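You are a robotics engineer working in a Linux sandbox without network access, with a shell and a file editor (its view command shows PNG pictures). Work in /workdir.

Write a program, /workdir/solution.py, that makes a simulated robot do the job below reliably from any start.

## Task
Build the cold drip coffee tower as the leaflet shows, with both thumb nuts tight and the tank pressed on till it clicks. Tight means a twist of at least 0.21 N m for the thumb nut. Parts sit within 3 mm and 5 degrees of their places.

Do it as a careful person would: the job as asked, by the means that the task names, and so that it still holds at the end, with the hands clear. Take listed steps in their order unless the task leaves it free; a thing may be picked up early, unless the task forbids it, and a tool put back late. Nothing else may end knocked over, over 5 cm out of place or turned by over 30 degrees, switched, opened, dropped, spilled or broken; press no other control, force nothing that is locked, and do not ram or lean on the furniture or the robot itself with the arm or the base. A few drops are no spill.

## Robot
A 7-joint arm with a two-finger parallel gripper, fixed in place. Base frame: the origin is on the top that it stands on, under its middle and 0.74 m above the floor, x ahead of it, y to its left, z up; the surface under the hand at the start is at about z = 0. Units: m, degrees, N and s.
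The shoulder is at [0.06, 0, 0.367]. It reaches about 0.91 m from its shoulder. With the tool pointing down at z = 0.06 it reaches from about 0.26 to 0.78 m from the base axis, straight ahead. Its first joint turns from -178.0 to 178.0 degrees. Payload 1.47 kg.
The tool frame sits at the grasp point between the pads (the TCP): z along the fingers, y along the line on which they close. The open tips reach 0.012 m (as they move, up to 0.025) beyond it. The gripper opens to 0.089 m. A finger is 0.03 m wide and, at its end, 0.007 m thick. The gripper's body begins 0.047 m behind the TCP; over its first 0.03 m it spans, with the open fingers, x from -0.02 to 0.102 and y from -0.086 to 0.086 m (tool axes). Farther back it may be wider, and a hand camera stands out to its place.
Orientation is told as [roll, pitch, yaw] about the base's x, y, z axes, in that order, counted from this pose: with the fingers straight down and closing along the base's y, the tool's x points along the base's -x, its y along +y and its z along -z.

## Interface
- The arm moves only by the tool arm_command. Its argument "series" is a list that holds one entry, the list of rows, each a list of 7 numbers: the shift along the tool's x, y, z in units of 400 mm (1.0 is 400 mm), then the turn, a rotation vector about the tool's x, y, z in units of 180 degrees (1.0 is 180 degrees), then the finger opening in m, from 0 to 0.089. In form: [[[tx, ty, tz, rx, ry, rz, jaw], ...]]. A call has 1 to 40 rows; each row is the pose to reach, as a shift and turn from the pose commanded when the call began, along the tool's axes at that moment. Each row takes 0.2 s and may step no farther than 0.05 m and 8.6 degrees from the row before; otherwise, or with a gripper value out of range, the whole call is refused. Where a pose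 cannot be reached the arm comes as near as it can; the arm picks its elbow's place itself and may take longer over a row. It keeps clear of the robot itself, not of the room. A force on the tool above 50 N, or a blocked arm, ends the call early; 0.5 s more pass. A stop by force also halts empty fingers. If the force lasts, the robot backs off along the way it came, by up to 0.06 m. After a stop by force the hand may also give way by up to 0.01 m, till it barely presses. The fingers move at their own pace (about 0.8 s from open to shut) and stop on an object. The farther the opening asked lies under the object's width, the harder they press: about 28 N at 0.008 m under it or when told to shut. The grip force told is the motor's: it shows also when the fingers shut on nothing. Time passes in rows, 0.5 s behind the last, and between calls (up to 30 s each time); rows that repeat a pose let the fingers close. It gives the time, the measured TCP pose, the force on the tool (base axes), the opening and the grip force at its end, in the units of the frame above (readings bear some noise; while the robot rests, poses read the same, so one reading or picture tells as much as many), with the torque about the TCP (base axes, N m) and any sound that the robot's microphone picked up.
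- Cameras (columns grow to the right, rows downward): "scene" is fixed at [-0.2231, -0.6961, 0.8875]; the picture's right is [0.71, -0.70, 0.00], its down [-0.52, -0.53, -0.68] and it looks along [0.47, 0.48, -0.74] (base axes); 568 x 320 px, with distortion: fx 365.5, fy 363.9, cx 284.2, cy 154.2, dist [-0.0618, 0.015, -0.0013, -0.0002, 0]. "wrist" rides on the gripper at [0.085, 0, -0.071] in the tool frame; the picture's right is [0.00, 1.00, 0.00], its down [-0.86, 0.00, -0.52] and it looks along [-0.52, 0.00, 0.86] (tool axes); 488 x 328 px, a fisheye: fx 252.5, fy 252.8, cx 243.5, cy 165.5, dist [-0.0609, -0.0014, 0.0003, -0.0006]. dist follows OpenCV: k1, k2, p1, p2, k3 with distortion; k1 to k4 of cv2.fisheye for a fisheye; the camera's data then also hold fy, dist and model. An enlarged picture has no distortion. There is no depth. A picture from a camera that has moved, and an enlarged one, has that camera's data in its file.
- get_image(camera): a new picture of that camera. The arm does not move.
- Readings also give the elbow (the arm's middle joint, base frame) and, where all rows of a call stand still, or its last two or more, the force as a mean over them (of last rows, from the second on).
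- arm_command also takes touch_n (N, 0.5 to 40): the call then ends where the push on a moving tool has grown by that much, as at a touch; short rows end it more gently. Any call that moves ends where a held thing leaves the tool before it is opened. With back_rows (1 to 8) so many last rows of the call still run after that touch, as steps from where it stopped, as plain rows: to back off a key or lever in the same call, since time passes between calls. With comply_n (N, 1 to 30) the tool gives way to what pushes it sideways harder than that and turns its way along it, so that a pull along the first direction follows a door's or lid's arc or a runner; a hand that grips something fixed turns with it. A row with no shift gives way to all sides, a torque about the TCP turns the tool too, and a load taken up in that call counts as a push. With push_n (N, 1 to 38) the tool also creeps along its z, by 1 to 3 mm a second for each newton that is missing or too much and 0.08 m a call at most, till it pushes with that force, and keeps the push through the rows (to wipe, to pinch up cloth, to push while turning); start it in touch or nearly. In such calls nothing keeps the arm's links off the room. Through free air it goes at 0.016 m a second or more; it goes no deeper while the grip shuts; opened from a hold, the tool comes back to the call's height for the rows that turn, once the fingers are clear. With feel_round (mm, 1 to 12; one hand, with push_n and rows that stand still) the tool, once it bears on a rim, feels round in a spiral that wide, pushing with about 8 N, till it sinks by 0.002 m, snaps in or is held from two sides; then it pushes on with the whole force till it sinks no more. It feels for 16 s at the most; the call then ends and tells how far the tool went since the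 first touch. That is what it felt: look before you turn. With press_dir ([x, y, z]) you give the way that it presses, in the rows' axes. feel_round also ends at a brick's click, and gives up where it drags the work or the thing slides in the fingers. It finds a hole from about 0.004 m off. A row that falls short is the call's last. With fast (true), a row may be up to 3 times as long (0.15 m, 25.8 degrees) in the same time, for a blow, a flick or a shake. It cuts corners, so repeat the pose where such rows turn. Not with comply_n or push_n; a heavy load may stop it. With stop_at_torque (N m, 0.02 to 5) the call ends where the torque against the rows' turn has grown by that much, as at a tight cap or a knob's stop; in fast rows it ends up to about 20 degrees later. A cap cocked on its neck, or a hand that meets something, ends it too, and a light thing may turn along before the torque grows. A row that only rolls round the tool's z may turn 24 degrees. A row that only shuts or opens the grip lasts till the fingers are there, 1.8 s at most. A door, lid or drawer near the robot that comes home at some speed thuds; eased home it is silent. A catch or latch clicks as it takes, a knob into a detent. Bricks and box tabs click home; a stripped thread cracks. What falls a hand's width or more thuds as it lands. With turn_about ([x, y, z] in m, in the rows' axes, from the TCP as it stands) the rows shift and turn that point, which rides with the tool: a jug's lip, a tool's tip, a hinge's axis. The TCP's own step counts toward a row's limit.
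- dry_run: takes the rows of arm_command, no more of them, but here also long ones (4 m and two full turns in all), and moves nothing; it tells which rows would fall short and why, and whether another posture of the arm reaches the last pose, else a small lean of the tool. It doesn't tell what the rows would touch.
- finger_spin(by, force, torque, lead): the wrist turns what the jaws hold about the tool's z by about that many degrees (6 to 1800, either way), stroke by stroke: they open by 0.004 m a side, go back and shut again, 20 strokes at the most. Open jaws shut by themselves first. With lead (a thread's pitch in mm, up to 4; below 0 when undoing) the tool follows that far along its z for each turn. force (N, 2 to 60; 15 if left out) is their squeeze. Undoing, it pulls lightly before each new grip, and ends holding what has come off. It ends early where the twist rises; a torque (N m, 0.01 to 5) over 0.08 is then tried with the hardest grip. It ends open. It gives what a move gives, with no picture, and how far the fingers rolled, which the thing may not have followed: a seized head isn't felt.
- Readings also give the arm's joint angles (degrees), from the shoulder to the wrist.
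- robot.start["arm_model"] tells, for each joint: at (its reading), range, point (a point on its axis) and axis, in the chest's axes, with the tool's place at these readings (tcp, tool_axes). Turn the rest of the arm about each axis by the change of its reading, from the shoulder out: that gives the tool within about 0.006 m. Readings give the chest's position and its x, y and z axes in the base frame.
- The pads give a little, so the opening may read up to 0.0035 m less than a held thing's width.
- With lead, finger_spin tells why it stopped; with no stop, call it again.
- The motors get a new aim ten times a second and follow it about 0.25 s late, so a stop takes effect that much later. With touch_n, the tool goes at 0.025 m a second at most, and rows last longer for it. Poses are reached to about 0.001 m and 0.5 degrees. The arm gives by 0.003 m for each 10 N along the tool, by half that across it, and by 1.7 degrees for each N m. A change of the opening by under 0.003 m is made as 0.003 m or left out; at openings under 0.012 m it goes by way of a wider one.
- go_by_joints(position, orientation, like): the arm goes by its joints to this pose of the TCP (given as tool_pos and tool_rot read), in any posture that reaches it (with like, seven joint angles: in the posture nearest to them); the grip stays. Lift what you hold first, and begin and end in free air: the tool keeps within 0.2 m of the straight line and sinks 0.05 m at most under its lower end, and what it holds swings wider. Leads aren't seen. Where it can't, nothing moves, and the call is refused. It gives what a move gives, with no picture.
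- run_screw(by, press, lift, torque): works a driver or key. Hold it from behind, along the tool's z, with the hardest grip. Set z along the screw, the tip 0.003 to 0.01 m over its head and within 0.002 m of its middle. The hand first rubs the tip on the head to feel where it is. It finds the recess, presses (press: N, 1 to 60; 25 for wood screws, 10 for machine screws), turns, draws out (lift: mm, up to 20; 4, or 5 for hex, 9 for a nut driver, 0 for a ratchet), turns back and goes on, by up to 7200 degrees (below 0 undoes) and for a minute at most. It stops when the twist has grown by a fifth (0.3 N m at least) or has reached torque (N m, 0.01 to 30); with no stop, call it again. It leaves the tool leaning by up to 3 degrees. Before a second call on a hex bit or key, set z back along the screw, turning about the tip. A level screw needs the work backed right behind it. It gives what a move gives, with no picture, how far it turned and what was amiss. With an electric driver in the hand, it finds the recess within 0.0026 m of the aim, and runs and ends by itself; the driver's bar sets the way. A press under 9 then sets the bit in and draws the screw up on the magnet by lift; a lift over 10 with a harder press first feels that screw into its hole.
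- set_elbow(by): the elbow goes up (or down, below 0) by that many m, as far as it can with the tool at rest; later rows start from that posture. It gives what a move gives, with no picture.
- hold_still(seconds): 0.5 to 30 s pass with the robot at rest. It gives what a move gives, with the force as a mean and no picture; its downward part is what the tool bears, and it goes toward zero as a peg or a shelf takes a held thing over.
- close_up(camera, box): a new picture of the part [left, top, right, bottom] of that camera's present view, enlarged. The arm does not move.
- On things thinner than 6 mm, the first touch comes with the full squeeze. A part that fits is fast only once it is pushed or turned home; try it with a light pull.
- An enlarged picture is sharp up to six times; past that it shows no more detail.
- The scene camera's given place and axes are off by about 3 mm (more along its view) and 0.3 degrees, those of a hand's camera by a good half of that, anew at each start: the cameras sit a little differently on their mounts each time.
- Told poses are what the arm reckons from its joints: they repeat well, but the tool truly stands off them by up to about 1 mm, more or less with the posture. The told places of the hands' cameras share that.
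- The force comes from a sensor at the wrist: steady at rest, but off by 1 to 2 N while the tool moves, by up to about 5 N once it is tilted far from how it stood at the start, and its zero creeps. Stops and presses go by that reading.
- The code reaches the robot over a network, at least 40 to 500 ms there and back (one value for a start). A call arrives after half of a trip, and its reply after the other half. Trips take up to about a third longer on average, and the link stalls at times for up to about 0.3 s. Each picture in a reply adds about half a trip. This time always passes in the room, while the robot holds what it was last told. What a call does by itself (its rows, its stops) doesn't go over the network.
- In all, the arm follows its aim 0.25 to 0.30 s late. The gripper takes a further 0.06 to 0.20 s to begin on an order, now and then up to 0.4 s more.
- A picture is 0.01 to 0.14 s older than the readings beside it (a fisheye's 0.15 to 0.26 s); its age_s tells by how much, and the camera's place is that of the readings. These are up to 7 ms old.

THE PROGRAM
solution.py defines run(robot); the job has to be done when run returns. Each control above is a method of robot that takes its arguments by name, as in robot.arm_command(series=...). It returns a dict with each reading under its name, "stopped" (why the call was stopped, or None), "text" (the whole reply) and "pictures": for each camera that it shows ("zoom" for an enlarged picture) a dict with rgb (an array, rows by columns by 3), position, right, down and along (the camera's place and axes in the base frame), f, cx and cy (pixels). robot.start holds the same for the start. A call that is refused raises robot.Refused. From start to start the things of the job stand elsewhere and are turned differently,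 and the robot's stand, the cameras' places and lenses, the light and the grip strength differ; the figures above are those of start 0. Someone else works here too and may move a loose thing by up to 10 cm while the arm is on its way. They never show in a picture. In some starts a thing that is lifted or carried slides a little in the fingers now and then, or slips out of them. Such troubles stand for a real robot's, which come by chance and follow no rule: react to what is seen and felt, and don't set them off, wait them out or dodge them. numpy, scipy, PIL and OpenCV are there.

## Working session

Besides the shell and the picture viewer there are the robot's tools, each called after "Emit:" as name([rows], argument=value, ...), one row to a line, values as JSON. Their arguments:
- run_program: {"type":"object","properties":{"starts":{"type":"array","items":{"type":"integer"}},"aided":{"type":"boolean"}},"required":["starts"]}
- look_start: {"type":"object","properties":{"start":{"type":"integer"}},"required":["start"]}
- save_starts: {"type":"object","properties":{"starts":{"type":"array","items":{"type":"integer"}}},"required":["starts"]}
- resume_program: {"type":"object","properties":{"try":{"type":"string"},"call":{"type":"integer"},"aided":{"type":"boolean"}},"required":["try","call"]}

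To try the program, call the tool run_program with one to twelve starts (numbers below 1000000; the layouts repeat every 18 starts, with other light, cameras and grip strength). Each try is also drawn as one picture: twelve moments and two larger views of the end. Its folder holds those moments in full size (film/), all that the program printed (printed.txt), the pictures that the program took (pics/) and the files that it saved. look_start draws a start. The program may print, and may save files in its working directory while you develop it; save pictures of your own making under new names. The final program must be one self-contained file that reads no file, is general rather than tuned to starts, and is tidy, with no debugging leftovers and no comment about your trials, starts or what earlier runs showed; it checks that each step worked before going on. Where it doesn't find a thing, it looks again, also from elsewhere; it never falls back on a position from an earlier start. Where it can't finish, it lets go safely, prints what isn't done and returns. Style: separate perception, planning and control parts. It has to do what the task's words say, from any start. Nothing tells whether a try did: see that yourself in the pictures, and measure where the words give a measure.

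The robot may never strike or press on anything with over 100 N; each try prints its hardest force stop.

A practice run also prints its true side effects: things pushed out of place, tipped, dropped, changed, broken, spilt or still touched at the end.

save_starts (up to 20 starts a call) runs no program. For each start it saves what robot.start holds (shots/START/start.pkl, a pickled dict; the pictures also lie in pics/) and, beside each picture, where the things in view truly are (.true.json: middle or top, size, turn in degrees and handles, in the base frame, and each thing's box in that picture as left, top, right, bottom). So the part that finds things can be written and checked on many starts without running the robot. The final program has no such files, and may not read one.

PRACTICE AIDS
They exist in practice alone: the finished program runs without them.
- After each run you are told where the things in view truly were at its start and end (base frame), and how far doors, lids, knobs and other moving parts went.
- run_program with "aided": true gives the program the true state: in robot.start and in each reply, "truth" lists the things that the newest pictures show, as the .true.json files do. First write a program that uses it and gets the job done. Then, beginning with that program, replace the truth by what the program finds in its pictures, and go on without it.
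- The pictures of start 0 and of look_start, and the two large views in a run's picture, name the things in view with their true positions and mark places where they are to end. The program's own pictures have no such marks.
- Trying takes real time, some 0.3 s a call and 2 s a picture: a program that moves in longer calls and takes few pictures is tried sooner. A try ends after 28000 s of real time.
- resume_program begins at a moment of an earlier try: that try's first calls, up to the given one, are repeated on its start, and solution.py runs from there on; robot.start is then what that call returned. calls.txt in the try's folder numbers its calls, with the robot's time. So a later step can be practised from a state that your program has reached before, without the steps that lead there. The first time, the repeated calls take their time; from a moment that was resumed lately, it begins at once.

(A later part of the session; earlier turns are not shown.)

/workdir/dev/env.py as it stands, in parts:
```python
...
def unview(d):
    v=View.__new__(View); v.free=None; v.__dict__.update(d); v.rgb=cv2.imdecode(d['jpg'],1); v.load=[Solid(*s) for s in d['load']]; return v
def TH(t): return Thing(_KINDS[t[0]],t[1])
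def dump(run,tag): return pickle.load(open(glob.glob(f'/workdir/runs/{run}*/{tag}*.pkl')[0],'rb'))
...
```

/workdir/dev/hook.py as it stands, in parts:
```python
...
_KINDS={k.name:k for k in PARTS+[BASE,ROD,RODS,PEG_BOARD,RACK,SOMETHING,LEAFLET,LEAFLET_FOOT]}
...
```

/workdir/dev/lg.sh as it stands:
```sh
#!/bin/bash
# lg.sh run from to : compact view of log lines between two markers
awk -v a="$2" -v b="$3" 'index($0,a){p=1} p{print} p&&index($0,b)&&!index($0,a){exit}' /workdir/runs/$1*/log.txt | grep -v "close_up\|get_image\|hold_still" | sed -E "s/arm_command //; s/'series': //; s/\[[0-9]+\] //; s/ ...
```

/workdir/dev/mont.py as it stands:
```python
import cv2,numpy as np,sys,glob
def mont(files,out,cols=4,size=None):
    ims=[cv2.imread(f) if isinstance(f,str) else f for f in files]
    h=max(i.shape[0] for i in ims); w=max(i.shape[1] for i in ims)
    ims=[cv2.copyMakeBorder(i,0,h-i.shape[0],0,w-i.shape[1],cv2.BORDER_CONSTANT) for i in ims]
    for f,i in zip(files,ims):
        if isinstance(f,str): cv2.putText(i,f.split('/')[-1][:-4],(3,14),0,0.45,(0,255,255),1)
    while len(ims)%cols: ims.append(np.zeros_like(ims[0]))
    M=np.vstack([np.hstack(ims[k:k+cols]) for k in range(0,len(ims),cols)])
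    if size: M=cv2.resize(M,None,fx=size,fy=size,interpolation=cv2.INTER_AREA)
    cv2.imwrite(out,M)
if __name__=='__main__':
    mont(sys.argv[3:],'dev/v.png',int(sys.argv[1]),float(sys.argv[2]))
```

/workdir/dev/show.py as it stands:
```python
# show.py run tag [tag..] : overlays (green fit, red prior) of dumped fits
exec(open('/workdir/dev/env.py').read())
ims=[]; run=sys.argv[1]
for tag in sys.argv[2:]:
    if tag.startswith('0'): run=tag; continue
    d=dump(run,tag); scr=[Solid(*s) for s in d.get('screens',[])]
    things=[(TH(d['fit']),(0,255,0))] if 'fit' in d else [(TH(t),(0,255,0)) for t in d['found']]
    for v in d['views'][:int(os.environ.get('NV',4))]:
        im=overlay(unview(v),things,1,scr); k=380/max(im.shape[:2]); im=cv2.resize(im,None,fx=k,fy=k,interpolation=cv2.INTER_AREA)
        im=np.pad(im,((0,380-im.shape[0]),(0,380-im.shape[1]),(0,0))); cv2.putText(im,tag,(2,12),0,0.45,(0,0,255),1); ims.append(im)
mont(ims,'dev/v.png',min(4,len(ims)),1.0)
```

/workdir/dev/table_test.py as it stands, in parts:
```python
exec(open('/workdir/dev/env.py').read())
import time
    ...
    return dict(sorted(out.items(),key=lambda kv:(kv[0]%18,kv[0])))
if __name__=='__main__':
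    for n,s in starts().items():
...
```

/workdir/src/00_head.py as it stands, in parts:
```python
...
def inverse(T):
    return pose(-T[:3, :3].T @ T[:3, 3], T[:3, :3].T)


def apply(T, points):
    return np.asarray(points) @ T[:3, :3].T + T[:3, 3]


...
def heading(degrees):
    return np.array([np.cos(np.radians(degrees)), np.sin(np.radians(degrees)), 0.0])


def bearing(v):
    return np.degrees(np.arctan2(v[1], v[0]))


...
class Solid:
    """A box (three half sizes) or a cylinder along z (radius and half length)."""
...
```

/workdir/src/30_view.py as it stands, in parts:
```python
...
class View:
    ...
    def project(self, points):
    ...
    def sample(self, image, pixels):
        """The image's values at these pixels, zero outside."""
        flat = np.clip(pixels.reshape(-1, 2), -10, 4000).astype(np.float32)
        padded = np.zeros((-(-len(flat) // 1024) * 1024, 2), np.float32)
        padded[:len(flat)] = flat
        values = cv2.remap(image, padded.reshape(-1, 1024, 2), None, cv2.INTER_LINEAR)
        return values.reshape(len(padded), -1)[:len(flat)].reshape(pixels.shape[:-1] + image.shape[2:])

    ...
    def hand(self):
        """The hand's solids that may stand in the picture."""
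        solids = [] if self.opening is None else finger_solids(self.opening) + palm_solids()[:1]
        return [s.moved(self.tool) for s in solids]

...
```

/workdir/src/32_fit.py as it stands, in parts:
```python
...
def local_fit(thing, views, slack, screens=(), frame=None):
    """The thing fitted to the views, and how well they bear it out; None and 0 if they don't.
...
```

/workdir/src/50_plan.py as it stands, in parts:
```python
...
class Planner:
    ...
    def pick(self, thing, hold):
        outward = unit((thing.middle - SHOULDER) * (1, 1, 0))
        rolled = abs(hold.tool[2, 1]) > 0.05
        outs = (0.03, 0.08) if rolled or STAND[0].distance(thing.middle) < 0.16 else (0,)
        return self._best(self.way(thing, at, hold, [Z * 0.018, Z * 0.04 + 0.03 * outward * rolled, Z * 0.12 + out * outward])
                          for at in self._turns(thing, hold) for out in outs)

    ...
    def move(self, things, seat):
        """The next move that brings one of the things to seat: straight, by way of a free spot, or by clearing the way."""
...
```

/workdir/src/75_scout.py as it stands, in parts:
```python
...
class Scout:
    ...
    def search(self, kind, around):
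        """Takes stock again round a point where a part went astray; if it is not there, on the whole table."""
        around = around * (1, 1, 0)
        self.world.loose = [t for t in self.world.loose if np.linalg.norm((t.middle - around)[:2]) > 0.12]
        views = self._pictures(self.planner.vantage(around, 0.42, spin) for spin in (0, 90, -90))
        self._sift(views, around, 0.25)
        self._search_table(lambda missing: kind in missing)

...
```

```bash
cd /workdir; cat > /tmp/b.py <<'E'
import glob,re,numpy as np,ast
np.set_printoptions(precision=1,suppress=True,linewidth=200)
H={'long sleeve':0,'short sleeve':0,'collar':0,'thumb nut':0}
for f in sorted(glob.glob('/workdir/runs/01[67]*/log.txt')):
    rod=[];hand=[];pick=[];yaw=0;after=False;cal=''
    for l in open(f):
        if l.startswith('# calib'): cal=l[8:70]
        m=re.search(r'\] \[(-?[\d.]+), (-?[\d.]+), (-?[\d.]+)\] \[',l)
        if m and not l.startswith('#'): yaw=float(m.group(3))
        m=re.match(r'# d\d+ (\w+) w.* d (\[.*?\]) [\d.]+deg ([a-z -]+) (\[.*?\]) t.*TRUE (.*)',l)
        if not m: continue
        who,d,name,p,T=m.groups(); d=np.array(eval(d)); p=np.array(eval(p)); T=eval(T)
        ux=-np.array([np.cos(np.radians(yaw)),np.sin(np.radians(yaw))]); uy=np.array([ux[1],-ux[0]])
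        def rel(e): return [e[:2]@ux,e[:2]@uy,e[2]]
        if name=='rods':
            t=[x for x in T if 'base' in x[0]]
            if t: rod.append(rel(p-np.array(t[0][1])*1000)[:2]+[p[2]-121.45]); after=True
        elif who=='check' and after and name in H:
            t=[x for x in T if name.split()[-1] in x[0]]
            if t: hand.append(rel(p-d-np.array(t[0][1])*1000))
            after=False
        elif who=='_sight' and name in H:
            t=[x for x in T if name.split()[-1] in x[0]]
            if t: pick.append(rel(p-np.array(t[0][1])*1000))
    if len(hand)>3: print(f.split('/')[3],'rod',np.median(rod,0),np.std(rod,0),'hand',np.median(hand,0),np.std(hand,0),'pick',np.median(pick,0),'diff x %.1f'%(np.median(rod,0)-np.median(hand,0))[0],cal)
E
python3 /tmp/b.py
```

```text
016_start28 rod [ 0.4  0.3 -0.2] [0.5 0.3 0.4] hand [-0.8  0.  -1.7] [0.9 0.2 0.6] pick [-0.4 -0.1 -1.4] diff x 1.2 [-1.0598 -0.468  -4.4636] [0.1126 0.1223 0.0861] base [242.6, 
017_start72 rod [-0.2 -0.1  0.6] [0.2 0.3 0.3] hand [-0.6  0.  -0.5] [0.9 0.4 0.7] pick [-0.4 -0.1 -0.5] diff x 0.4 [-0.8716 -1.4123  2.1693] [-0.2195  0.0057  0.0079] base [287.
017_start73 rod [-0.1  0.1  0.5] [0.2 0.1 0.2] hand [-0.5 -0.  -0.9] [1.2 0.3 1.5] pick [-0.4  0.  -0.8] diff x 0.3 [ 1.565  -0.1494  0.5855] [-0.1229 -0.0144  0.0035] base [267.
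017_start74 rod [-0.1  0.6  0.2] [0.3 0.2 0.2] hand [-0.4 -0.2 -0.8] [0.3 0.2 0.3] pick [-0.1  0.4 -0.8] diff x 0.4 [-0.6097 -0.9001 -2.3522] [-0.3066  0.2446  0.1274] base [275.
017_start75 rod [-0.1  0.3  0. ] [0.3 0.3 0.3] hand [-0.7  0.2 -1.4] [0.7 0.2 0.7] pick [-0.5  0.1 -1.2] diff x 0.5 [-0.5151 -0.4549 -1.4106] [-0.0636  0.038   0.0259] base [297.
017_start79 rod [0.7 1.2 0.5] [0.8 0.3 0.2] hand [ 0.5  1.3 -0.6] [1.5 0.6 0.7] pick [-0.5  1.6 -0.8] diff x 0.2 [-0.2559 -0.3514  0.464 ] [0.0096 0.2396 0.1035] base [412.9, 
017_start85 rod [-0.2  0.1 -0. ] [0.6 0.3 0.4] hand [-1.  -0.3 -1.2] [0.8 0.2 0.7] pick [-0.2 -0.4 -1.1] diff x 0.8 [-0.1853 -0.4019 -3.8398] [-0.3039  0.1253  0.2192] base [259.
017_start87 rod [-0.   0.5  0.4] [0.5 0.3 0.4] hand [-0.7 -0.1 -1.1] [1.4 0.4 1. ] pick [-0.5 -0.3 -1.2] diff x 0.7 [-1.5531 -0.1186  1.6297] [-0.0285 -0.047  -0.0309] base [277.
017_start89 rod [ 0.6 -0.  -0.2] [0.2 0.1 0.2] hand [-0.2 -0.  -1.1] [1.2 0.3 2.2] pick [ 0.2 -0.2 -0.8] diff x 0.9 [ 0.066  -0.2503  1.054 ] [-0.0591  0.0767  0.0391] base [175.
```

```bash
cd /workdir; cat > /tmp/c.py <<'E'
exec(open('/workdir/dev/env.py').read())
import re
np.set_printoptions(precision=1,suppress=True,linewidth=200)
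H=('long sleeve','short sleeve','collar','thumb nut')
rows=[]
for f in sorted(glob.glob('/workdir/runs/01[67]*/log.txt')):
    run=f.split('/')[3]; yaw=0; after=False; last=None; rod=[]; R=[]
    for l in open(f):
        m=re.search(r'\] \[(-?[\d.]+), (-?[\d.]+), (-?[\d.]+)\] \[',l)
        if m and not l.startswith('#'): yaw=float(m.group(3))
        m=re.match(r'# (d\d+) (\w+) w.* d (\[.*?\]) [\d.]+deg ([a-z -]+) (\[.*?\]) t.*TRUE (.*)',l)
        if not m: continue
        tag,who,d,name,p,T=m.groups(); d=np.array(eval(d)); p=np.array(eval(p)); T=eval(T)
        ux=-np.array([np.cos(np.radians(yaw)),np.sin(np.radians(yaw))])
        if name=='rods':
            t=[x for x in T if 'base' in x[0]]
            if t: rod.append(((p-np.array(t[0][1])*1000)[:2]@ux,p[2]-121.45)); after=True
        elif who=='take' and name in H:
            if prev!='take':
                D=dump(run,tag); th=TH(D['fit']); v=unview(D['views'][0]); last=None
                if th.tilt<3:
                    nom=0.01*round(th.at[2,3]/0.01); s=th.middle-v.eye; dz=nom-th.at[2,3]; move=s*dz/s[2]
                    held=local_fit(th,[v],(0.002,0.002,0.002,0,0,0),[Solid(*s) for s in D['screens']])[0]
                    last=(dz*1000,move[:2]@ux*1000,(held.middle-th.middle)[:2]@ux*1000 if held else 0)
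        elif who=='check' and after and name in H and last:
            t=[x for x in T if name.split()[-1] in x[0]]
            if t: R.append((H.index(name),(p-d-np.array(t[0][1])*1000)[:2]@ux,*last))
            after=False; last=None
        prev=who
    if len(R)>2:
        R=np.array(R); r=np.median(rod,0); rows+=[(*x,*r) for x in R]
        print(run,'err now',R[:,1]-r[0],'dz',R[:,2])
A=np.array(rows); np.set_printoptions(precision=2)
for k in range(4):
    a=A[A[:,0]==k]; e=a[:,1]-a[:,5]
    print(H[k],len(a),'now %.2f %.2f'%(e.mean(),e.std()),'pinned %.2f %.2f'%((e+a[:,3]).mean(),(e+a[:,3]).std()),'pinned both %.2f %.2f'%((e+a[:,3]+0.6*a[:,6]).mean(),(e+a[:,3]+.6*a[:,6]).std()),'free %.2f %.2f'%((e+a[:,4]).mean(),(e+a[:,4]).std()),'dz %.2f %.2f'%(a[:,2].mean(),a[:,2].std()))
E
export OMP_NUM_THREADS=1 OPENBLAS_NUM_THREADS=1; python3 /tmp/c.py
```

```text
016_start28 err now [-2.7 -3.1  0.1 -0.4 -0.4 -0.8 -0.3 -2.3 -1.4] dz [0.6 2.  1.1 1.2 1.4 0.9 0.9 0.4 1.3]
017_start72 err now [-0.3 -0.4 -0.4 -0.3  0.1 -1.  -0.6 -1.1] dz [-0.1 -0.2  0.2  0.2  0.3  0.7  0.  -0.1]
017_start73 err now [-0.2 -4.1 -0.8 -0.1 -0.6  0.7 -0.6  0.3] dz [0.4 0.6 0.5 0.7 0.8 0.8 0.7 0.3]
017_start74 err now [ 0.  -0.3 -0.4] dz [0.5 0.4 0.5]
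017_start75 err now [-1.4  0.1 -0.5 -0.8 -1.  -1.  -0.1 -0.8] dz [1.3 0.8 0.8 1.3 1.2 1.3 0.4 0.5]
017_start79 err now [ 0.7 -1.8 -3.7 -0.8 -0.4 -2.7 -0.7 -1.4] dz [ 1.4 -0.2  1.2  0.3  0.2  0.7  0.5  0.5]
017_start85 err now [-1.2 -0.3 -0.7 -0.   0.6  0.6 -0.5 -0.3 -2.2] dz [0.6 0.5 1.4 1.1 2.5 1.  1.3 0.5 2.2]
017_start87 err now [-1.7 -4.7 -0.7 -0.8 -0.3 -0.9] dz [-0.2  1.3  0.7  0.8  1.3  1.2]
017_start89 err now [-0.5 -0.9 -0.6] dz [0.5 0.2 0.3]
long sleeve 19 now -1.23 1.43 pinned 1.56 2.89 pinned both 1.68 2.84 free -1.42 1.51 dz 0.55 0.58
short sleeve 15 now -0.68 0.86 pinned -0.05 0.83 pinned both 0.11 0.74 free -0.52 0.62 dz 0.80 0.38
collar 13 now -0.46 0.87 pinned 0.53 1.02 pinned both 0.68 0.96 free -0.95 1.18 dz 1.00 0.55
thumb nut 15 now -0.85 0.71 pinned -0.14 0.60 pinned both -0.02 0.58 free -0.85 0.48 dz 0.69 0.57
```

```bash
cd /workdir; f(){ dev/lg.sh $1 "=== STEP $2 " "=== STEP $(($2+1)) " 200 | grep "^#" | grep -v "_sight_seat\|=== STEP $(($2+1))" | sed -E 's/len[0-9.]+ //; s/(long|short) sleeve|thumb nut|collar//g' | head -${3:-16}; }; f 017_start73 1; f 017_start87 0; f 017_start87 1;  f 017_start79 6; f 017_start79 10
```

```text
# === STEP 1  call 155
# move 0.3s  [417.1,98,61.6] t0.0 y0.0 hold 0 room 31.0 spot None
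# d036 _sight w1.39 ev1.00 d [1.2,-0.1,0.6] 0.0deg  [418.4,97.9,62.2] t0.0 y-165.0  T[0.418,0.098,0.063],0)]
# d037 _sight w1.35 ev0.99 d [0.8,-0.1,0.6] 0.0deg  [417.9,97.9,62.2] t0.0 y-165.0  T[0.418,0.098,0.063],0)]
# d038 take w1.32 ev0.99 d [0.3,0.1,-0.3] 0.0deg  [418.3,97.8,61.9] t0.0 y-165.0  T[0.419,0.098,0.063],0)]
# d039 take w1.32 ev0.99 d [-0,0,-0] 0.0deg  [418.3,97.9,61.9] t0.0 y-165.0  T[0.419,0.098,0.063],0)]
# d040 check w1.16 ev0.87 d [0.4,0.5,-0.1] 0.0deg  [418.5,98.5,182.1] t0.0 y-165.0  T[0.419,0.098,0.183],0)]
# d041 check w1.24 ev0.95 d [-3.6,-1,-5] 2.6deg  [414.5,97,177.2] t2.6 y-165.0  T[0.419,0.098,0.183],0)]
# in hand [59.6,-0,67.8] [-0.673,0.001,-0.74]
# d044 check w1.28 ev0.93 d [0.5,-0.5,1.4] 0.0deg  [299.9,-162.2,327] t0.1 y122.0  T[0.302,-0.165,0.331],2)]
# d045 check w1.36 ev0.98 d [1.9,-3.5,5] 1.9deg  [301.2,-165.2,330.6] t2.0 y122.0  T[0.302,-0.165,0.331],2)]
# in hand [60.4,0.2,60.2] [-0.698,0.001,-0.717]
# insert True [0.5,-0.1,-1]
# d046 _verify w1.23 ev0.94 d [-1,2.7,-0.9] 0.0deg  [264.5,-180.7,74.1] t0.0 y91.9  T[0.266,-0.183,0.075],0)]
# === STEP 0  call 89
# move 0.5s  [432.8,246.4,62.3] t0.0 y0.0 hold 0 room 24.3 spot None
# d018 _sight w1.44 ev0.99 d [-0.1,1.2,0.2] 0.0deg  [432.6,247.6,62.5] t0.0 y165.0  T[0.433,0.247,0.063],0)]
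# d019 _sight w1.41 ev0.99 d [-0.7,1.5,0.2] 0.0deg  [432.1,247.9,62.5] t0.0 y165.0  T[0.433,0.247,0.063],0)]
# d020 take w1.38 ev1.00 d [0.6,-0.5,0.2] 0.0deg  [432.9,248.3,62.7] t0.0 y165.0  T[0.434,0.247,0.063],0)]
# d021 take w1.39 ev1.00 d [0.1,-0.1,0.2] 0.0deg  [433,248.3,62.9] t0.0 y165.0  T[0.434,0.247,0.063],0)]
# d022 check w1.39 ev1.00 d [-0.3,0,0.3] 0.0deg  [433.2,247.9,182.8] t0.1 y165.0  T[0.435,0.247,0.183],0)]
# d023 check w1.40 ev1.00 d [-0.1,0,0.1] 0.5deg  [433.3,247.9,182.6] t0.4 y165.0  T[0.435,0.247,0.183],0)]
# in hand [60.3,0.2,59.4] [-0.707,0.003,-0.708]
# d026 check w1.25 ev0.85 d [0.1,-0.2,0.2] 0.0deg  [273.4,-119.8,325.9] t0.2 y171.4  T[0.275,-0.12,0.326],0)]
# d027 check w1.32 ev0.96 d [-3,0.5,1] 1.4deg  [270.3,-119.1,326.7] t1.5 y171.4  T[0.275,-0.12,0.326],0)]
# in hand [56.5,0.1,61.9] [-0.689,0.003,-0.725]
# insert True [-3.6,0.6,-0]
# d028 _verify w1.22 ev0.96 d [-2.3,0.1,-1.1] 0.0deg  [264.7,-158.2,74.2] t0.0 y81.5  T[0.267,-0.159,0.075],0)]
# === STEP 1  call 128
# move 0.4s  [432.2,316.7,62.5] t0.0 y-0.0 hold 0 room 47.8 spot None
# d029 _sight w1.48 ev1.00 d [0.6,0.8,0.3] 0.0deg  [432.8,317.4,62.8] t0.0 y-135.0  T[0.433,0.317,0.063],0)]
# d030 _sight w1.33 ev0.95 d [-0.9,-0.3,-1.2] 0.0deg  [431.3,316.3,61.3] t0.0 y-135.0  T[0.433,0.317,0.063],0)]
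# d031 take w1.29 ev0.94 d [-0,-0.5,-0.1] 0.0deg  [431.1,316.1,61.2] t0.0 y-135.0  T[0.433,0.317,0.063],0)]
# d032 take w1.29 ev0.94 d [-0,-0,-0] 0.0deg  [431,316,61.2] t0.0 y-135.0  T[0.433,0.317,0.063],0)]
# d033 check w1.24 ev0.92 d [-1,-1.1,-0.8] 0.0deg  [429.7,314.9,180.3] t0.0 y-135.0  T[0.433,0.318,0.182],0)]
# d034 check w1.26 ev0.94 d [-1.1,-1.2,-1.5] 1.1deg  [429.6,314.8,179.6] t1.1 y-135.0  T[0.433,0.318,0.182],0)]
# in hand [59.4,0.4,62.2] [-0.71,-0.001,-0.705]
# d037 check w1.35 ev0.95 d [0.1,0.3,0.2] 0.0deg  [273.4,18.2,325.2] t0.1 y-158.4  T[0.278,0.019,0.328],0)]
# d038 check w1.35 ev0.95 d [0.1,0.3,0.2] 0.0deg  [273.5,18.3,325.2] t0.2 y-158.4  T[0.278,0.019,0.328],0)]
# in hand [59.4,0.4,62.2] [-0.71,-0.001,-0.705]
# insert True [-3.7,-2.3,-3.3]
# d039 _verify w1.21 ev0.96 d [-2.3,-1,-0.6] 0.0deg  [285.9,-20.9,74.6] t0.0 y81.5  T[0.288,-0.02,0.075],0)]
# === STEP 6  call 344
# move 0.3s  [683.3,-58.2,37.2] t0.0 y0.0 hold 0 room 21.6 spot None
# d088 _sight w1.40 ev0.99 d [0.2,-0.4,-0.3] 0.0deg  [683.5,-58.6,36.9] t0.0 y-135.0  T[0.684,-0.056,0.038],0)]
# d089 _sight w1.40 ev0.97 d [-0.2,-0.5,-1] 0.0deg  [683.1,-58.7,36.2] t0.0 y-135.0  T[0.684,-0.056,0.038],0)]
# d090 take w1.34 ev0.93 d [-1.2,-1.1,0.1] 0.0deg  [682.3,-60.1,36.3] t0.0 y-135.0  T[0.684,-0.057,0.038],0)]
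# d091 take w1.35 ev0.96 d [0.7,0.6,0.5] 0.0deg  [683,-59.5,36.8] t0.0 y-135.0  T[0.684,-0.057,0.038],0)]
# d092 check w1.35 ev0.94 d [-0.1,0.1,-0.2] 0.0deg  [681.8,-59.1,156.1] t0.0 y-135.0  T[0.683,-0.056,0.158],0)]
# d093 check w1.40 ev0.98 d [-0,0.2,-0.4] 0.8deg  [681.8,-59.1,155.9] t0.8 y-135.0  T[0.683,-0.056,0.158],0)]
# in hand [-2.6,-0.6,77.5] [-0.003,0.003,-1]
# d096 check w1.42 ev0.99 d [1.1,-1.8,1.6] 0.0deg  [382.4,-124.2,311.7] t0.2 y129.1  T[0.383,-0.124,0.312],0)]
# d097 check w1.42 ev0.99 d [1,-1.7,1.4] 0.2deg  [382.3,-124.1,311.6] t0.3 y129.1  T[0.383,-0.124,0.312],0)]
# in hand [-1.5,-0.3,76.4] [-0.003,0.003,-1]
# insert True [-1,1.5,-1.4]
# d098 _verify w1.36 ev0.99 d [-0.5,-0.5,-0.8] 0.0deg  [348.7,-147.3,174.1] t0.0 y24.0  T[0.349,-0.147,0.174],0)]
# === STEP 10  call 513
# move 3.1s  [843.5,68.8,3.9] t0.0 y0.0 hold 3 room 33.2 spot None
# d134 _sight w1.44 ev0.97 d [0.7,1.1,-1] 0.0deg  [844.2,69.9,2.9] t0.0 y-15.0  T[0.844,0.072,0.004],0)]
# d135 _sight w1.41 ev0.94 d [0.4,1.2,-0.5] 0.0deg  [843.9,70,3.4] t0.0 y-15.0  T[0.844,0.072,0.004],0)]
# d136 take w1.38 ev1.00 d [0.8,-0.4,-0.1] 0.0deg  [844.8,69.6,3.3] t0.0 y-15.0  T[0.844,0.071,0.004],0)]
# d137 take w1.37 ev1.00 d [0.7,-0.2,-0.5] 0.0deg  [845.5,69.4,2.8] t0.0 y-15.0  T[0.844,0.071,0.004],0)]
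# d138 check w1.43 ev1.00 d [0.8,-0.2,-0.5] 0.0deg  [845.4,69,122.3] t0.0 y-15.1  T[0.843,0.071,0.124],0)]
# d139 check w1.43 ev0.99 d [0.5,-0.2,-0.3] 0.4deg  [845.1,69.1,122.4] t0.5 y-15.1  T[0.843,0.071,0.124],0)]
# in hand [7.8,-0.1,29.3] [-0.376,-0.003,-0.927]
# d142 check w1.24 ev0.99 d [-0.6,-0.1,0.1] 0.0deg  [500.1,-57.8,276.5] t0.1 y144.2  T[0.501,-0.056,0.277],3)]
# d143 check w1.24 ev0.99 d [-0.6,0.2,0.1] 0.6deg  [500.2,-57.4,276.5] t0.6 y144.2  T[0.501,-0.056,0.277],3)]
# in hand [7.8,0.4,28.7] [-0.376,-0.003,-0.927]
# insert True [0.2,0.1,0.4]
# d144 _verify w1.37 ev0.99 d [-0.9,0.9,-1.9] 0.0deg  [475.9,-89.1,224.1] t0.0 y24.2  T[0.478,-0.089,0.226],0)]
```

```bash
cd /workdir; cat > /tmp/d.py <<'E'
exec(open('/workdir/dev/env.py').read())
import re
np.set_printoptions(precision=1,suppress=True,linewidth=200)
n=0;bad=0
for f in sorted(glob.glob('/workdir/runs/01[67]*/log.txt')):
    run=f.split('/')[3]; ref=None; prev=None; L=open(f).read().split('\n')
    for k,l in enumerate(L):
        m=re.match(r'# (d\d+) (\w+) (w\S+|REJECT).* d (\[.*?\]) [\d.]+deg ([a-z -]+) (\[.*?\]) t.*TRUE (.*)',l)
        if not m: continue
        tag,who,w,d,name,p,T=m.groups()
        if who in('take','check') and not (k and ' '+who+' ' in L[k-1] and L[k-1].startswith('# d')):
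            t=[x for x in eval(T) if name.split()[-1] in x[0]]
            if not t: continue
            D=dump(run,tag); tool=D['tool']; true=apply(inverse(tool),np.array(t[0][1]))*1000
            if who=='take':
                ref=true; refb=apply(inverse(tool),TH(D['fit']).middle)*1000; tilt=t[0][2]; continue
            h=[x for x in L[k:k+4] if x.startswith('# in hand')]
            if not h or ref is None: continue
            foot,ax=eval(h[0][10:].replace('] [','],[')); b=np.array(foot)+np.array(ax)*_KINDS[name].height*500
            n+=1
            if np.abs(true-ref).max()>1.9 or np.abs(b-refb).max()>1.5: print(run[4:],tag,name,'true moved',true-ref,'tilt',tilt,t[0][2],'believed moved',b-refb,'err',b-true)
print(n)
E
python3 /tmp/d.py
```

```text
start23 d033 long sleeve true moved [ 0.  -0.1  0.3] tilt 0 0 believed moved [ 0.1 -0.3  4.9] err [0.7 0.7 5.8]
start23 d037 long sleeve true moved [0.4 0.8 0.4] tilt 0 2 believed moved [ 0.3 -0.3  3.9] err [ 0.6 -0.3  4.6]
start23 d044 carafe true moved [-0.4 -0.  -0.1] tilt 0 0 believed moved [-2.8 -0.1  2.6] err [-1.6  0.2  2.6]
start23 d047 carafe true moved [0.3 0.3 0.3] tilt 0 0 believed moved [-2.8 -0.1  2.6] err [-2.3 -0.2  2.3]
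start28 d052 carafe true moved [0.6 0.  0.2] tilt 0 0 believed moved [-7.2  0.1  5. ] err [-6.4  0.   4.8]
start28 d055 carafe true moved [ 1.3  0.1 -0.3] tilt 0 1 believed moved [-3.6 -0.2  3.2] err [-3.6 -0.3  3.4]
start72 d051 carafe true moved [ 0.4  0.5 -0. ] tilt 0 0 believed moved [-5.3  0.   2.8] err [-5.4  0.1  1.6]
start72 d054 carafe true moved [ 0.7  0.8 -0.6] tilt 0 2 believed moved [-5.3  0.   2.8] err [-5.7 -0.3  2.2]
start72 d071 grounds cup true moved [ 7.9 -0.8 15.4] tilt 0 1 believed moved [ 7.9 -0.1 15.7] err [-0.7  0.6  0.3]
start72 d074 grounds cup true moved [ 7.9 -0.3 15.1] tilt 0 1 believed moved [ 7.9 -0.1 15.7] err [-0.7  0.1  0.6]
start72 d149 thumb nut true moved [-1.5 -0.7 -1. ] tilt 0 0 believed moved [-2.   0.  -0.8] err [-0.8  0.1  0.7]
start73 d040 long sleeve true moved [0.3 0.2 0.1] tilt 0 0 believed moved [0.9 0.1 6.1] err [ 0.8 -0.1  7.3]
start75 d026 long sleeve true moved [-0.5 -0.7  0.2] tilt 1 0 believed moved [ 0.8 -0.4 -3.7] err [ 0.9 -0.1 -1. ]
start75 d045 carafe true moved [ 0.  -0.3 -0.3] tilt 0 0 believed moved [-2.6  0.1  2.3] err [-2.4  0.   2.2]
start75 d048 carafe true moved [ 0.1 -0.7 -1.1] tilt 0 0 believed moved [-2.6  0.1  2.3] err [-2.5  0.4  3. ]
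start75 d196 lid true moved [-0.6 -0.7 -2.1] tilt 0 10 believed moved [-5.3  0.1  4.2] err [-2.2 -0.4  1.4]
start79 d026 long sleeve true moved [ 1.  -1.   0.5] tilt 1 1 believed moved [-0.5  0.   4.3] err [1.2 1.1 3.9]
start79 d052 carafe true moved [-0.5  0.  -0.6] tilt 0 0 believed moved [-1.5 -0.4  1.4] err [-2.7  2.   2.4]
start79 d055 carafe true moved [-0.2  1.3 -0.8] tilt 0 0 believed moved [-2.8 -0.2  2.3] err [-4.3  0.9  3.5]
start79 d065 wide-hole shelf true moved [ 2.2 -2.2  0.1] tilt 0 0 believed moved [0.  0.1 0. ] err [-0.8  0.9  0.6]
start79 d096 short sleeve true moved [-2.1  0.5  0.5] tilt 0 0 believed moved [ 0.2  0.  -0.4] err [-1.2  0.5  0.8]
start79 d142 collar true moved [-1.7 -2.6  0.8] tilt 0 3 believed moved [ 0.   0.5 -0.6] err [ 1.   1.9 -0.4]
start79 d180 drip valve true moved [ 0.1 -0.2  1.7] tilt 0 3 believed moved [ 0.  -0.1  2.3] err [-0.9  1.   0.9]
start85 d117 collar true moved [ 0.4 -0.6 -0.5] tilt 0 0 believed moved [-2.5 -0.4 -0.6] err [-2.  -0.4  2.4]
start85 d121 collar true moved [ 0.3 -0.3 -0.1] tilt 0 1 believed moved [-2.1 -1.  -1.6] err [-1.6 -1.3  1. ]
start87 d026 long sleeve true moved [ 0.3 -0.8 -0.3] tilt 0 0 believed moved [-2.8 -0.   1.6] err [-3.9 -0.2  3. ]
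start89 d038 long sleeve true moved [-0.3  0.8 -0.2] tilt 0 0 believed moved [ 1.2 -0.   5.4] err [ 1.8 -0.6  6.3]
start89 d042 long sleeve true moved [-0.2  0.2  0.6] tilt 0 4 believed moved [ 1.2 -0.   5.4] err [ 1.7 -0.   5.5]
start89 d046 long sleeve true moved [-0.3  0.8  0.3] tilt 0 3 believed moved [ 0.5 -0.   5. ] err [ 1.1 -0.6  5.4]
273
```

```bash
cd /workdir; export OMP_NUM_THREADS=1; python3 dev/show.py 017_start73 d039 d040 d041 017_start87 d027 017_start72 d049 d050 d051 d052; dev/lg.sh 017_start72 "=== STEP 2 " "=== STEP 3 " 200 | grep "^#" | sed -E 's/len[0-9.]+ //'
```

```text
# === STEP 2 carafe call 175
# move 0.6s carafe [260,-360.2,37.2] t0.0 y-0.0 hold 0 room 60.0 spot None
# d047 _sight w0.87 ev0.60 d [0,0.9,-0.6] 0.0deg carafe [260.1,-359.3,36.6] t0.0 y120.0  T[0.261,-0.36,0.037],0)]
# d048 _sight w0.84 ev0.58 d [0.3,0.1,0.7] 0.0deg carafe [260.4,-360.1,37.9] t0.0 y120.0  T[0.261,-0.36,0.037],0)]
# d049 take w0.87 ev0.64 d [0.3,-0.5,0.3] 0.0deg carafe [260.7,-360.5,38.2] t0.0 y120.0  T[0.261,-0.36,0.037],0)]
# d050 take w0.86 ev0.63 d [0.1,-0.1,0.1] 0.0deg carafe [260.8,-360.6,38.3] t0.0 y120.0  T[0.261,-0.36,0.037],0)]
# d051 check w0.82 ev0.63 d [-0.1,-0.1,0] 0.0deg carafe [260.9,-361,158.2] t0.0 y120.0  T[0.261,-0.361,0.157],0)]
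# d052 check w0.88 ev0.61 d [-2.7,4.6,-2.7] 1.6deg carafe [258.3,-356.4,155.5] t1.6 y120.0  T[0.261,-0.361,0.157],0)]
# in hand [-5.2,-0,53.6] [0.024,0.001,-1]
# d053 _sight_seat w1.44 ev0.96 d [-0,-0,0.5] 0.2deg rods [288,-135.8,122.4] t0.0 y6.4  T[0.288,-0.136,0.122],0)]
# d054 check w0.80 ev0.64 d [-0.2,-0.1,-0] 0.0deg carafe [303.7,-99.6,310.6] t0.1 y156.6  T[0.309,-0.102,0.313],2)]
# d055 check w0.81 ev0.65 d [-0.1,-0.1,-0] 0.1deg carafe [303.8,-99.5,310.6] t0.1 y156.6  T[0.309,-0.102,0.313],2)]
# in hand [-5.2,-0,53.6] [0.024,0.001,-1]
# insert True [0.3,-0.4,1.9]
# d056 _verify w0.63 ev0.58 d [1.6,-0,1.5] 0.0deg carafe [289.5,-135.8,61.9] t0.0 y6.4  T[0.29,-0.136,0.063],8)]
# === STEP 3 wide-hole shelf call 211
```

View /workdir/dev/v.png

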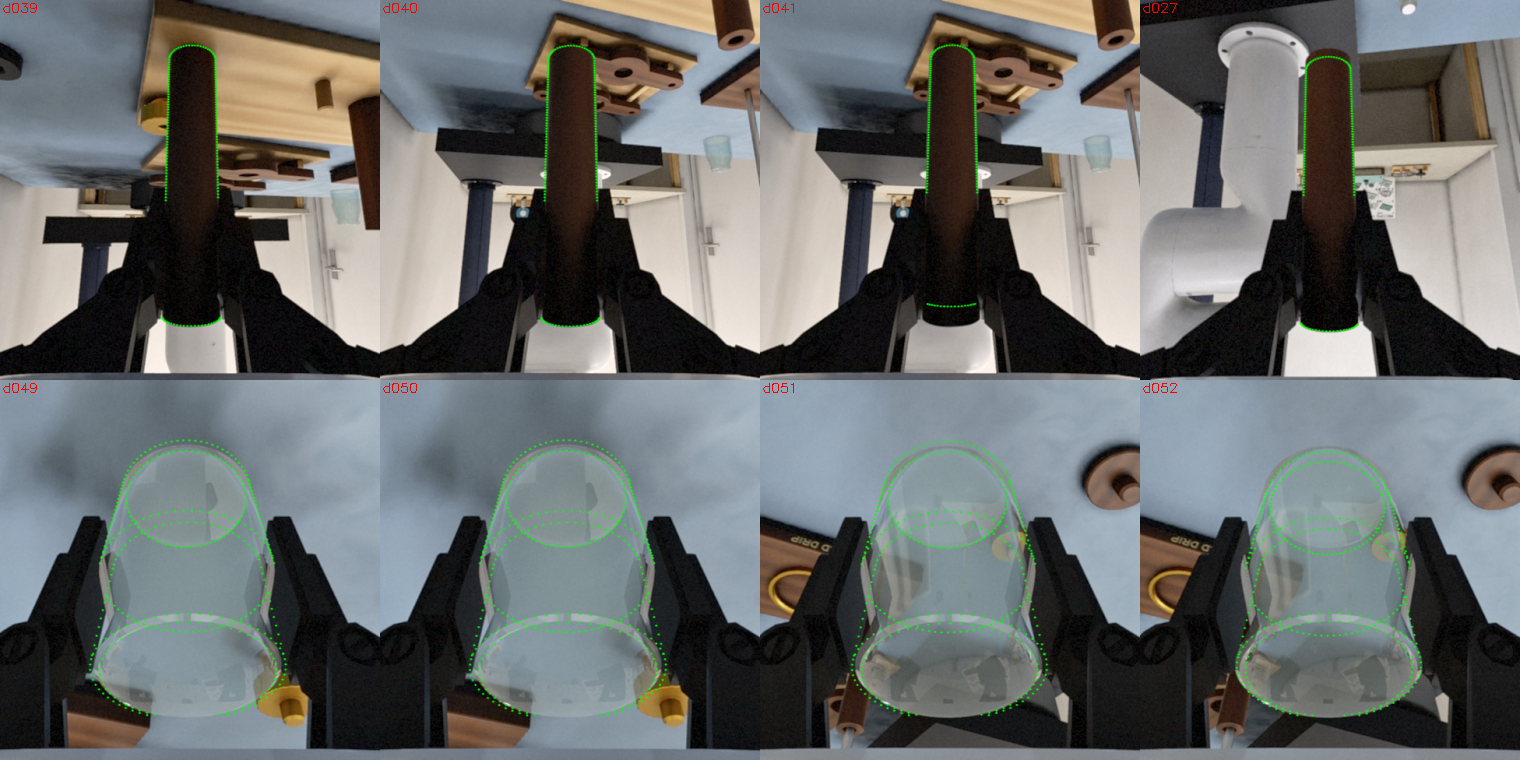

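```bash
cd /workdir; cat > dev/rimmap.py <<'E'
# mean edge response of circles (r,z) about a part's axis, over dumped views with truth poses
exec(open('/workdir/dev/env.py').read())
import re
def cases(name,whos=('_sight','take','check')):
    for f in sorted(glob.glob('/workdir/runs/01[67]*/log.txt')):
        run=f.split('/')[3]; prev=None
        for l in open(f):
            m=re.match(r'# (d\d+) (\w+) (w\S+|REJECT).* d (\[.*?\]) [\d.]+deg ([a-z -]+) (\[.*?\]) t.*TRUE (.*)',l)
            if not m: prev=None; continue
            tag,who,w,d,nm,p,T=m.groups()
            t=[x for x in eval(T) if name.split()[-1] in x[0]]
            if nm==name and who in whos and prev!=who and t and t[0][2]==0: yield run,tag,who,np.array(t[0][1])
            prev=who
if __name__=='__main__':
    name=sys.argv[1]; K=_KINDS[name]; rs=np.arange(0.015,0.031,0.0002); zs=np.arange(-0.003,K.height+0.004,0.0004); acc=np.zeros((3,len(zs),len(rs))); cnt=np.zeros(3)
    for run,tag,who,c in cases(name):
        D=dump(run,tag); v=unview(D['views'][-1]); f=TH(D['fit']).middle
        foot=np.array([*((c+f)[:2]/2 if np.linalg.norm((c-f)[:2])<0.0015 else c[:2]),c[2]-float(sys.argv[2])])
        g=cv2.GaussianBlur(v.levels,(0,0),1.0); G=np.sqrt((cv2.Sobel(g,-1,1,0)**2+cv2.Sobel(g,-1,0,1)**2).sum(2)); G=G**2/(G**2+0.15**2)
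        a0=bearing(v.eye-foot)
        for k,angs in enumerate((np.arange(-30,31,6),np.r_[np.arange(70,100,6),-np.arange(70,100,6)],np.arange(150,211,6))):
            P=foot+np.array([heading(a0+a) for a in angs])[None,None]*rs[None,:,None,None]+Z*zs[:,None,None,None]
            acc[k]+=v.sample(G,v.project(P)).mean(2); cnt[k]+=1
    ims=[]
    for a in list(acc/cnt[:,None,None])+[np.prod(acc/cnt[:,None,None],0)**(1/3)]:
        im=cv2.applyColorMap(np.uint8(np.clip(a[::-1]*280,0,255)),cv2.COLORMAP_INFERNO); im=cv2.resize(im,None,fx=3,fy=4,interpolation=cv2.INTER_CUBIC)
        for r in range(16,31,2): x=int(((r/1000-rs[0])/0.0002+.5)*3); im[::8,x]=(0,255,0); cv2.putText(im,str(r),(x-8,12),0,0.35,(0,255,0),1)
        for z in range(0,int(zs[-1]*1000),5): y=int(((zs[-1]-z/1000)/0.0004+.5)*4); im[y,::8]=(0,255,0); cv2.putText(im,str(z),(0,y),0,0.35,(0,255,0),1)
        ims.append(im)
    print(cnt); mont(ims,'dev/v.png',4,1.0)
E
export OMP_NUM_THREADS=1; python3 dev/rimmap.py carafe 0.0374; grep -h '"small carafe"' -A14 shots/0/pics/000_scene.true.json | tr -d ' \n' | cut -c1-300
```

```text
[53. 53. 53.]
{"time_s":0.0,"things":[{"name":"driptowerbase","centre":[0.288,-0.136,0.122],"size":[0.2,0.112,0.243],"yaw":6.0,"tilt":0,"foot_top_z":[0.0,0.243],"box":[242,102,310,194]},{"name":"longsleeve","centre":[0.433,0.217,0.063],"size":[0.021,0.021,0.105],"yaw":-90.0,"tilt":0,"foot_top_z":[0.01,0.115],"box
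```

View /workdir/dev/v.png

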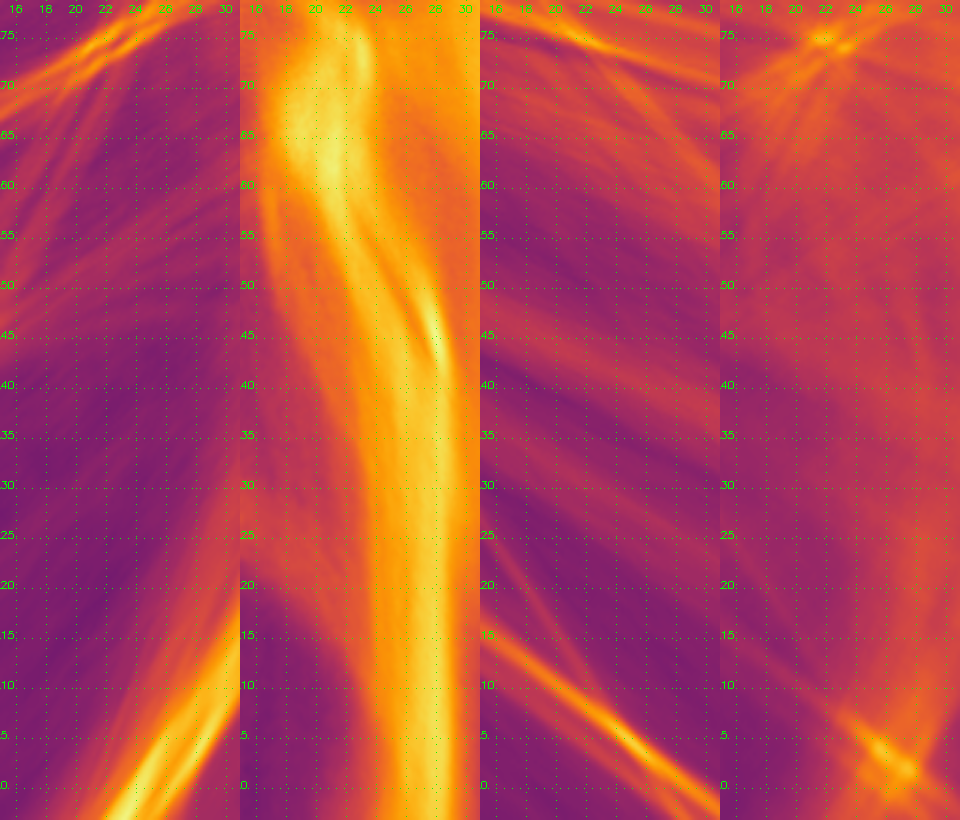

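```bash
cd /workdir; export OMP_NUM_THREADS=1; python3 dev/rimmap.py tank 0.04; grep -h "tank" runs/017_start7[25]/log.txt | grep "^# d" | sed -E 's/len[0-9.]+ //' | cut -c1-190 | head -40
```

```text
[0. 0. 0.]
# d007 identify 1.6s [359.0, -491.0, 28.0] tank [358.2, -491.0, 27.6] t90.0 y160.6 ev0.00
# d181 _sight w1.09 ev0.76 d [-0.7, -0.2, -0.2] 0.0deg tank [357.5, -491.2, 27.4] t90.0 y160.6 
# d182 _sight w1.03 ev0.72 d [-0.5, -0.3, 0.0] 0.0deg tank [357.6, -491.3, 27.6] t90.0 y160.6 
# d183 take w0.92 ev0.67 d [0.2, 0.2, 0.1] 0.2deg tank [357.6, -491.7, 27.7] t90.0 y160.7 
# d184 take w1.01 ev0.76 d [-0.1, -0.3, 1.0] 0.0deg tank [357.5, -492.0, 28.7] t90.0 y160.7 
# d185 check w0.92 ev0.74 d [0.2, 0.1, 0.8] 0.0deg tank [357.8, -491.1, 148.1] t89.9 y160.8 
# d186 check w0.96 ev0.76 d [0.0, 0.0, 1.0] 0.4deg tank [357.7, -491.1, 148.4] t89.5 y160.8 
# d187 check w0.95 ev0.70 d [-0.1, 0.1, -0.1] 0.0deg tank [320.1, -500.7, 160.1] t0.1 y117.6 
# d188 check w1.01 ev0.73 d [0.1, -0.1, -0.0] 0.4deg tank [320.2, -500.9, 160.1] t0.4 y117.6 
# d189 _sight w1.05 ev0.77 d [0.3, -1.2, -1.7] 0.0deg tank [320.3, -501.2, 38.3] t0.0 y117.5 
# d190 _sight w1.04 ev0.76 d [0.8, -1.3, -0.7] 0.0deg tank [320.8, -501.3, 39.3] t0.0 y117.5 
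# d191 take w1.07 ev0.80 d [0.1, -0.2, 0.2] 0.0deg tank [320.8, -501.7, 39.5] t0.0 y117.5 
# d192 take w1.06 ev0.80 d [-0.0, -0.0, 0.1] 0.0deg tank [320.8, -501.7, 39.6] t0.0 y117.5 
# d193 check w0.96 ev0.72 d [-0.3, 0.4, -0.1] 0.0deg tank [320.7, -500.9, 159.1] t0.0 y117.5 
# d194 check w0.97 ev0.73 d [-0.4, 0.7, -1.1] 0.8deg tank [320.7, -500.6, 158.1] t0.8 y117.5 
# d196 check w0.85 ev0.77 d [-0.2, -0.3, 0.1] 0.0deg tank [304.1, -99.2, 322.7] t0.2 y156.3 
# d197 check w0.87 ev0.79 d [-0.1, 0.1, -0.0] 0.4deg tank [304.2, -98.7, 322.6] t0.3 y156.3 
# d198 _verify w0.83 ev0.75 d [0.9, 0.1, -0.2] 0.0deg tank [289.1, -135.8, 273.1] t0.0 y6.3 
# d199 _sight w1.39 ev0.90 d [0.5, -0.2, 0.7] 0.0deg lid [105.7, -379.7, 14.8] t0.0 y90.0  TRUE [('tank lid', [0.106, -0.38, 0.015], 0)]
# d200 _sight w1.37 ev0.89 d [0.6, -0.4, 1.8] 0.0deg lid [105.8, -379.9, 15.9] t0.0 y90.0  TRUE [('tank lid', [0.106, -0.38, 0.015], 0)]
# d201 take w1.39 ev0.91 d [-0.1, -0.4, 0.1] 0.0deg lid [105.7, -380.3, 15.9] t0.0 y90.0  TRUE [('tank lid', [0.106, -0.381, 0.015], 0)]
# d202 take w1.38 ev0.91 d [-0.0, -0.2, 0.3] 0.0deg lid [105.7, -380.5, 16.3] t0.0 y90.0  TRUE [('tank lid', [0.106, -0.381, 0.015], 0)]
# d203 check w1.36 ev0.90 d [-0.0, -0.2, 0.3] 0.0deg lid [105.3, -380.4, 135.6] t0.3 y90.0  TRUE [('tank lid', [0.105, -0.381, 0.134], 0)]
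# d204 check w1.36 ev0.90 d [-0.0, -0.1, 0.2] 0.2deg lid [105.3, -380.4, 135.5] t0.3 y90.0  TRUE [('tank lid', [0.105, -0.381, 0.134], 0)]
# d205 _sight_seat w0.96 ev0.87 d [-0.8, 1.2, -0.9] 0.0deg tank [288.4, -134.6, 272.5] t0.0 y6.3 
# d206 check w1.34 ev0.90 d [0.4, -0.2, 0.6] 0.0deg lid [304.6, -99.1, 373.2] t0.1 y156.2  TRUE [('tank lid', [0.305, -0.099, 0.371], 0)]
# d207 check w1.34 ev0.91 d [0.4, -0.2, 0.7] 0.2deg lid [304.6, -99.1, 373.3] t0.2 y156.2  TRUE [('tank lid', [0.305, -0.099, 0.371], 0)]
# d208 _verify w1.34 ev0.88 d [-0.1, 0.3, -0.2] 0.0deg lid [288.2, -134.3, 321.8] t0.0 y6.3  TRUE [('tank lid', [0.289, -0.135, 0.321], 0)]
# d005 identify 1.5s [290.0, -324.0, 28.0] tank [287.4, -322.1, 27.4] t90.0 y-97.1 ev0.00
# d168 _sight w0.99 ev0.65 d [0.5, 0.4, -0.3] 0.2deg tank [287.9, -321.6, 27.1] t90.0 y-97.3 
# d169 _sight w0.99 ev0.68 d [0.4, 0.5, -0.2] 0.1deg tank [287.8, -321.5, 27.2] t90.0 y-97.2 
# d170 take w0.94 ev0.72 d [-0.4, 0.3, 0.0] 0.1deg tank [287.6, -321.3, 27.2] t90.0 y-97.1 
# d171 take w0.95 ev0.74 d [-0.2, -0.1, 0.6] 0.0deg tank [287.4, -321.3, 27.8] t90.0 y-97.1 
# d172 check w0.82 ev0.67 d [-0.1, -0.1, 0.6] 0.0deg tank [287.8, -321.0, 148.3] t89.9 y-97.1 
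# d173 check w0.83 ev0.70 d [-0.3, 0.2, 0.5] 1.4deg tank [287.6, -320.7, 148.2] t88.6 y-97.1 
# d174 check w0.92 ev0.74 d [-0.2, 0.0, -0.9] 0.0deg tank [239.2, -340.3, 158.9] t0.2 y118.1 
# d175 check w0.97 ev0.78 d [-0.3, 0.8, -1.1] 1.4deg tank [239.1, -339.6, 158.7] t1.2 y118.1 
# d176 _sight w1.08 ev0.78 d [0.1, -1.2, -2.6] 0.0deg tank [240.1, -341.2, 37.4] t0.0 y117.9 
# d177 _sight w1.05 ev0.75 d [0.2, -1.2, -1.7] 0.0deg tank [240.2, -341.2, 38.3] t0.0 y117.9 
# d178 take w1.04 ev0.80 d [0.6, 0.3, -0.1] 0.0deg tank [240.1, -341.3, 38.2] t0.0 y117.9 /workdir/dev/rimmap.py:25: RuntimeWarning: invalid value encountered in divide
  for a in list(acc/cnt[:,None,None])+[np.prod(acc/cnt[:,None,None],0)**(1/3)]:
/workdir/dev/rimmap.py:26: RuntimeWarning: invalid value encountered in cast
  im=cv2.applyColorMap(np.uint8(np.clip(a[::-1]*280,0,255)),cv2.COLORMAP_INFERNO); im=cv2.resize(im,None,fx=3,fy=4,interpolation=cv2.INTER_CUBIC)
```

View /workdir/dev/v.png

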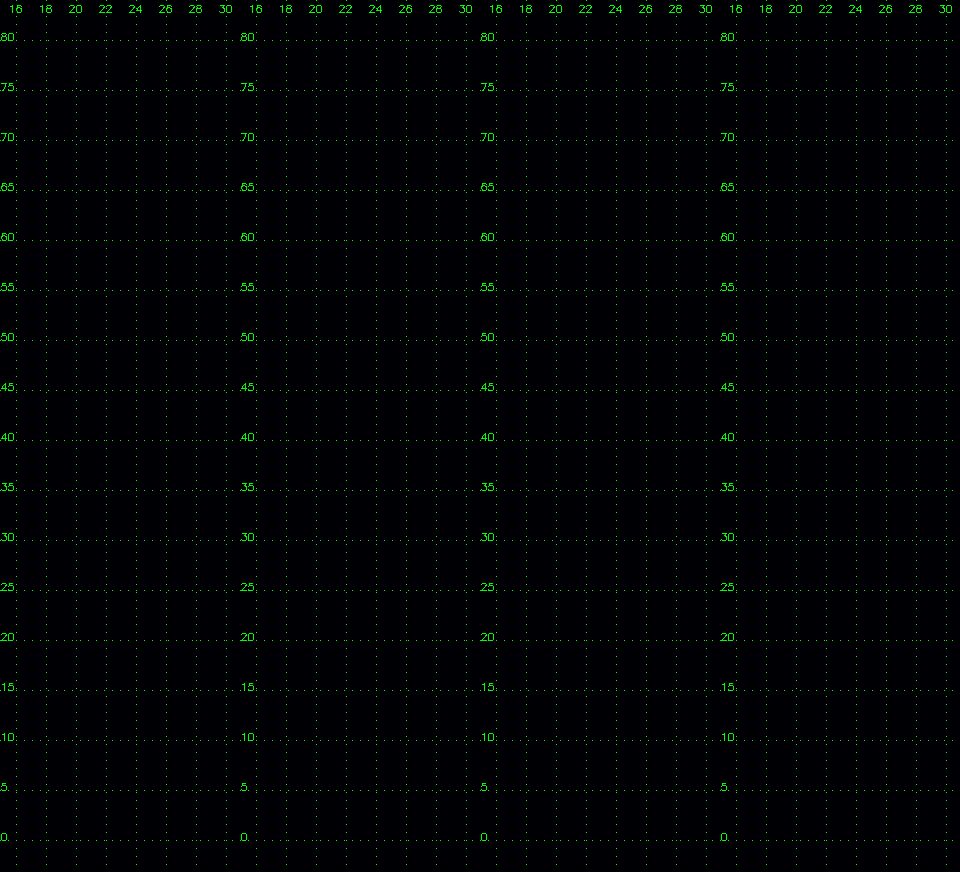

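```bash
cd /workdir; export OMP_NUM_THREADS=1; NV=2 python3 dev/show.py 017_start72 d190 d191 d196 d198 d205 d201
```

```text
(no output)
```

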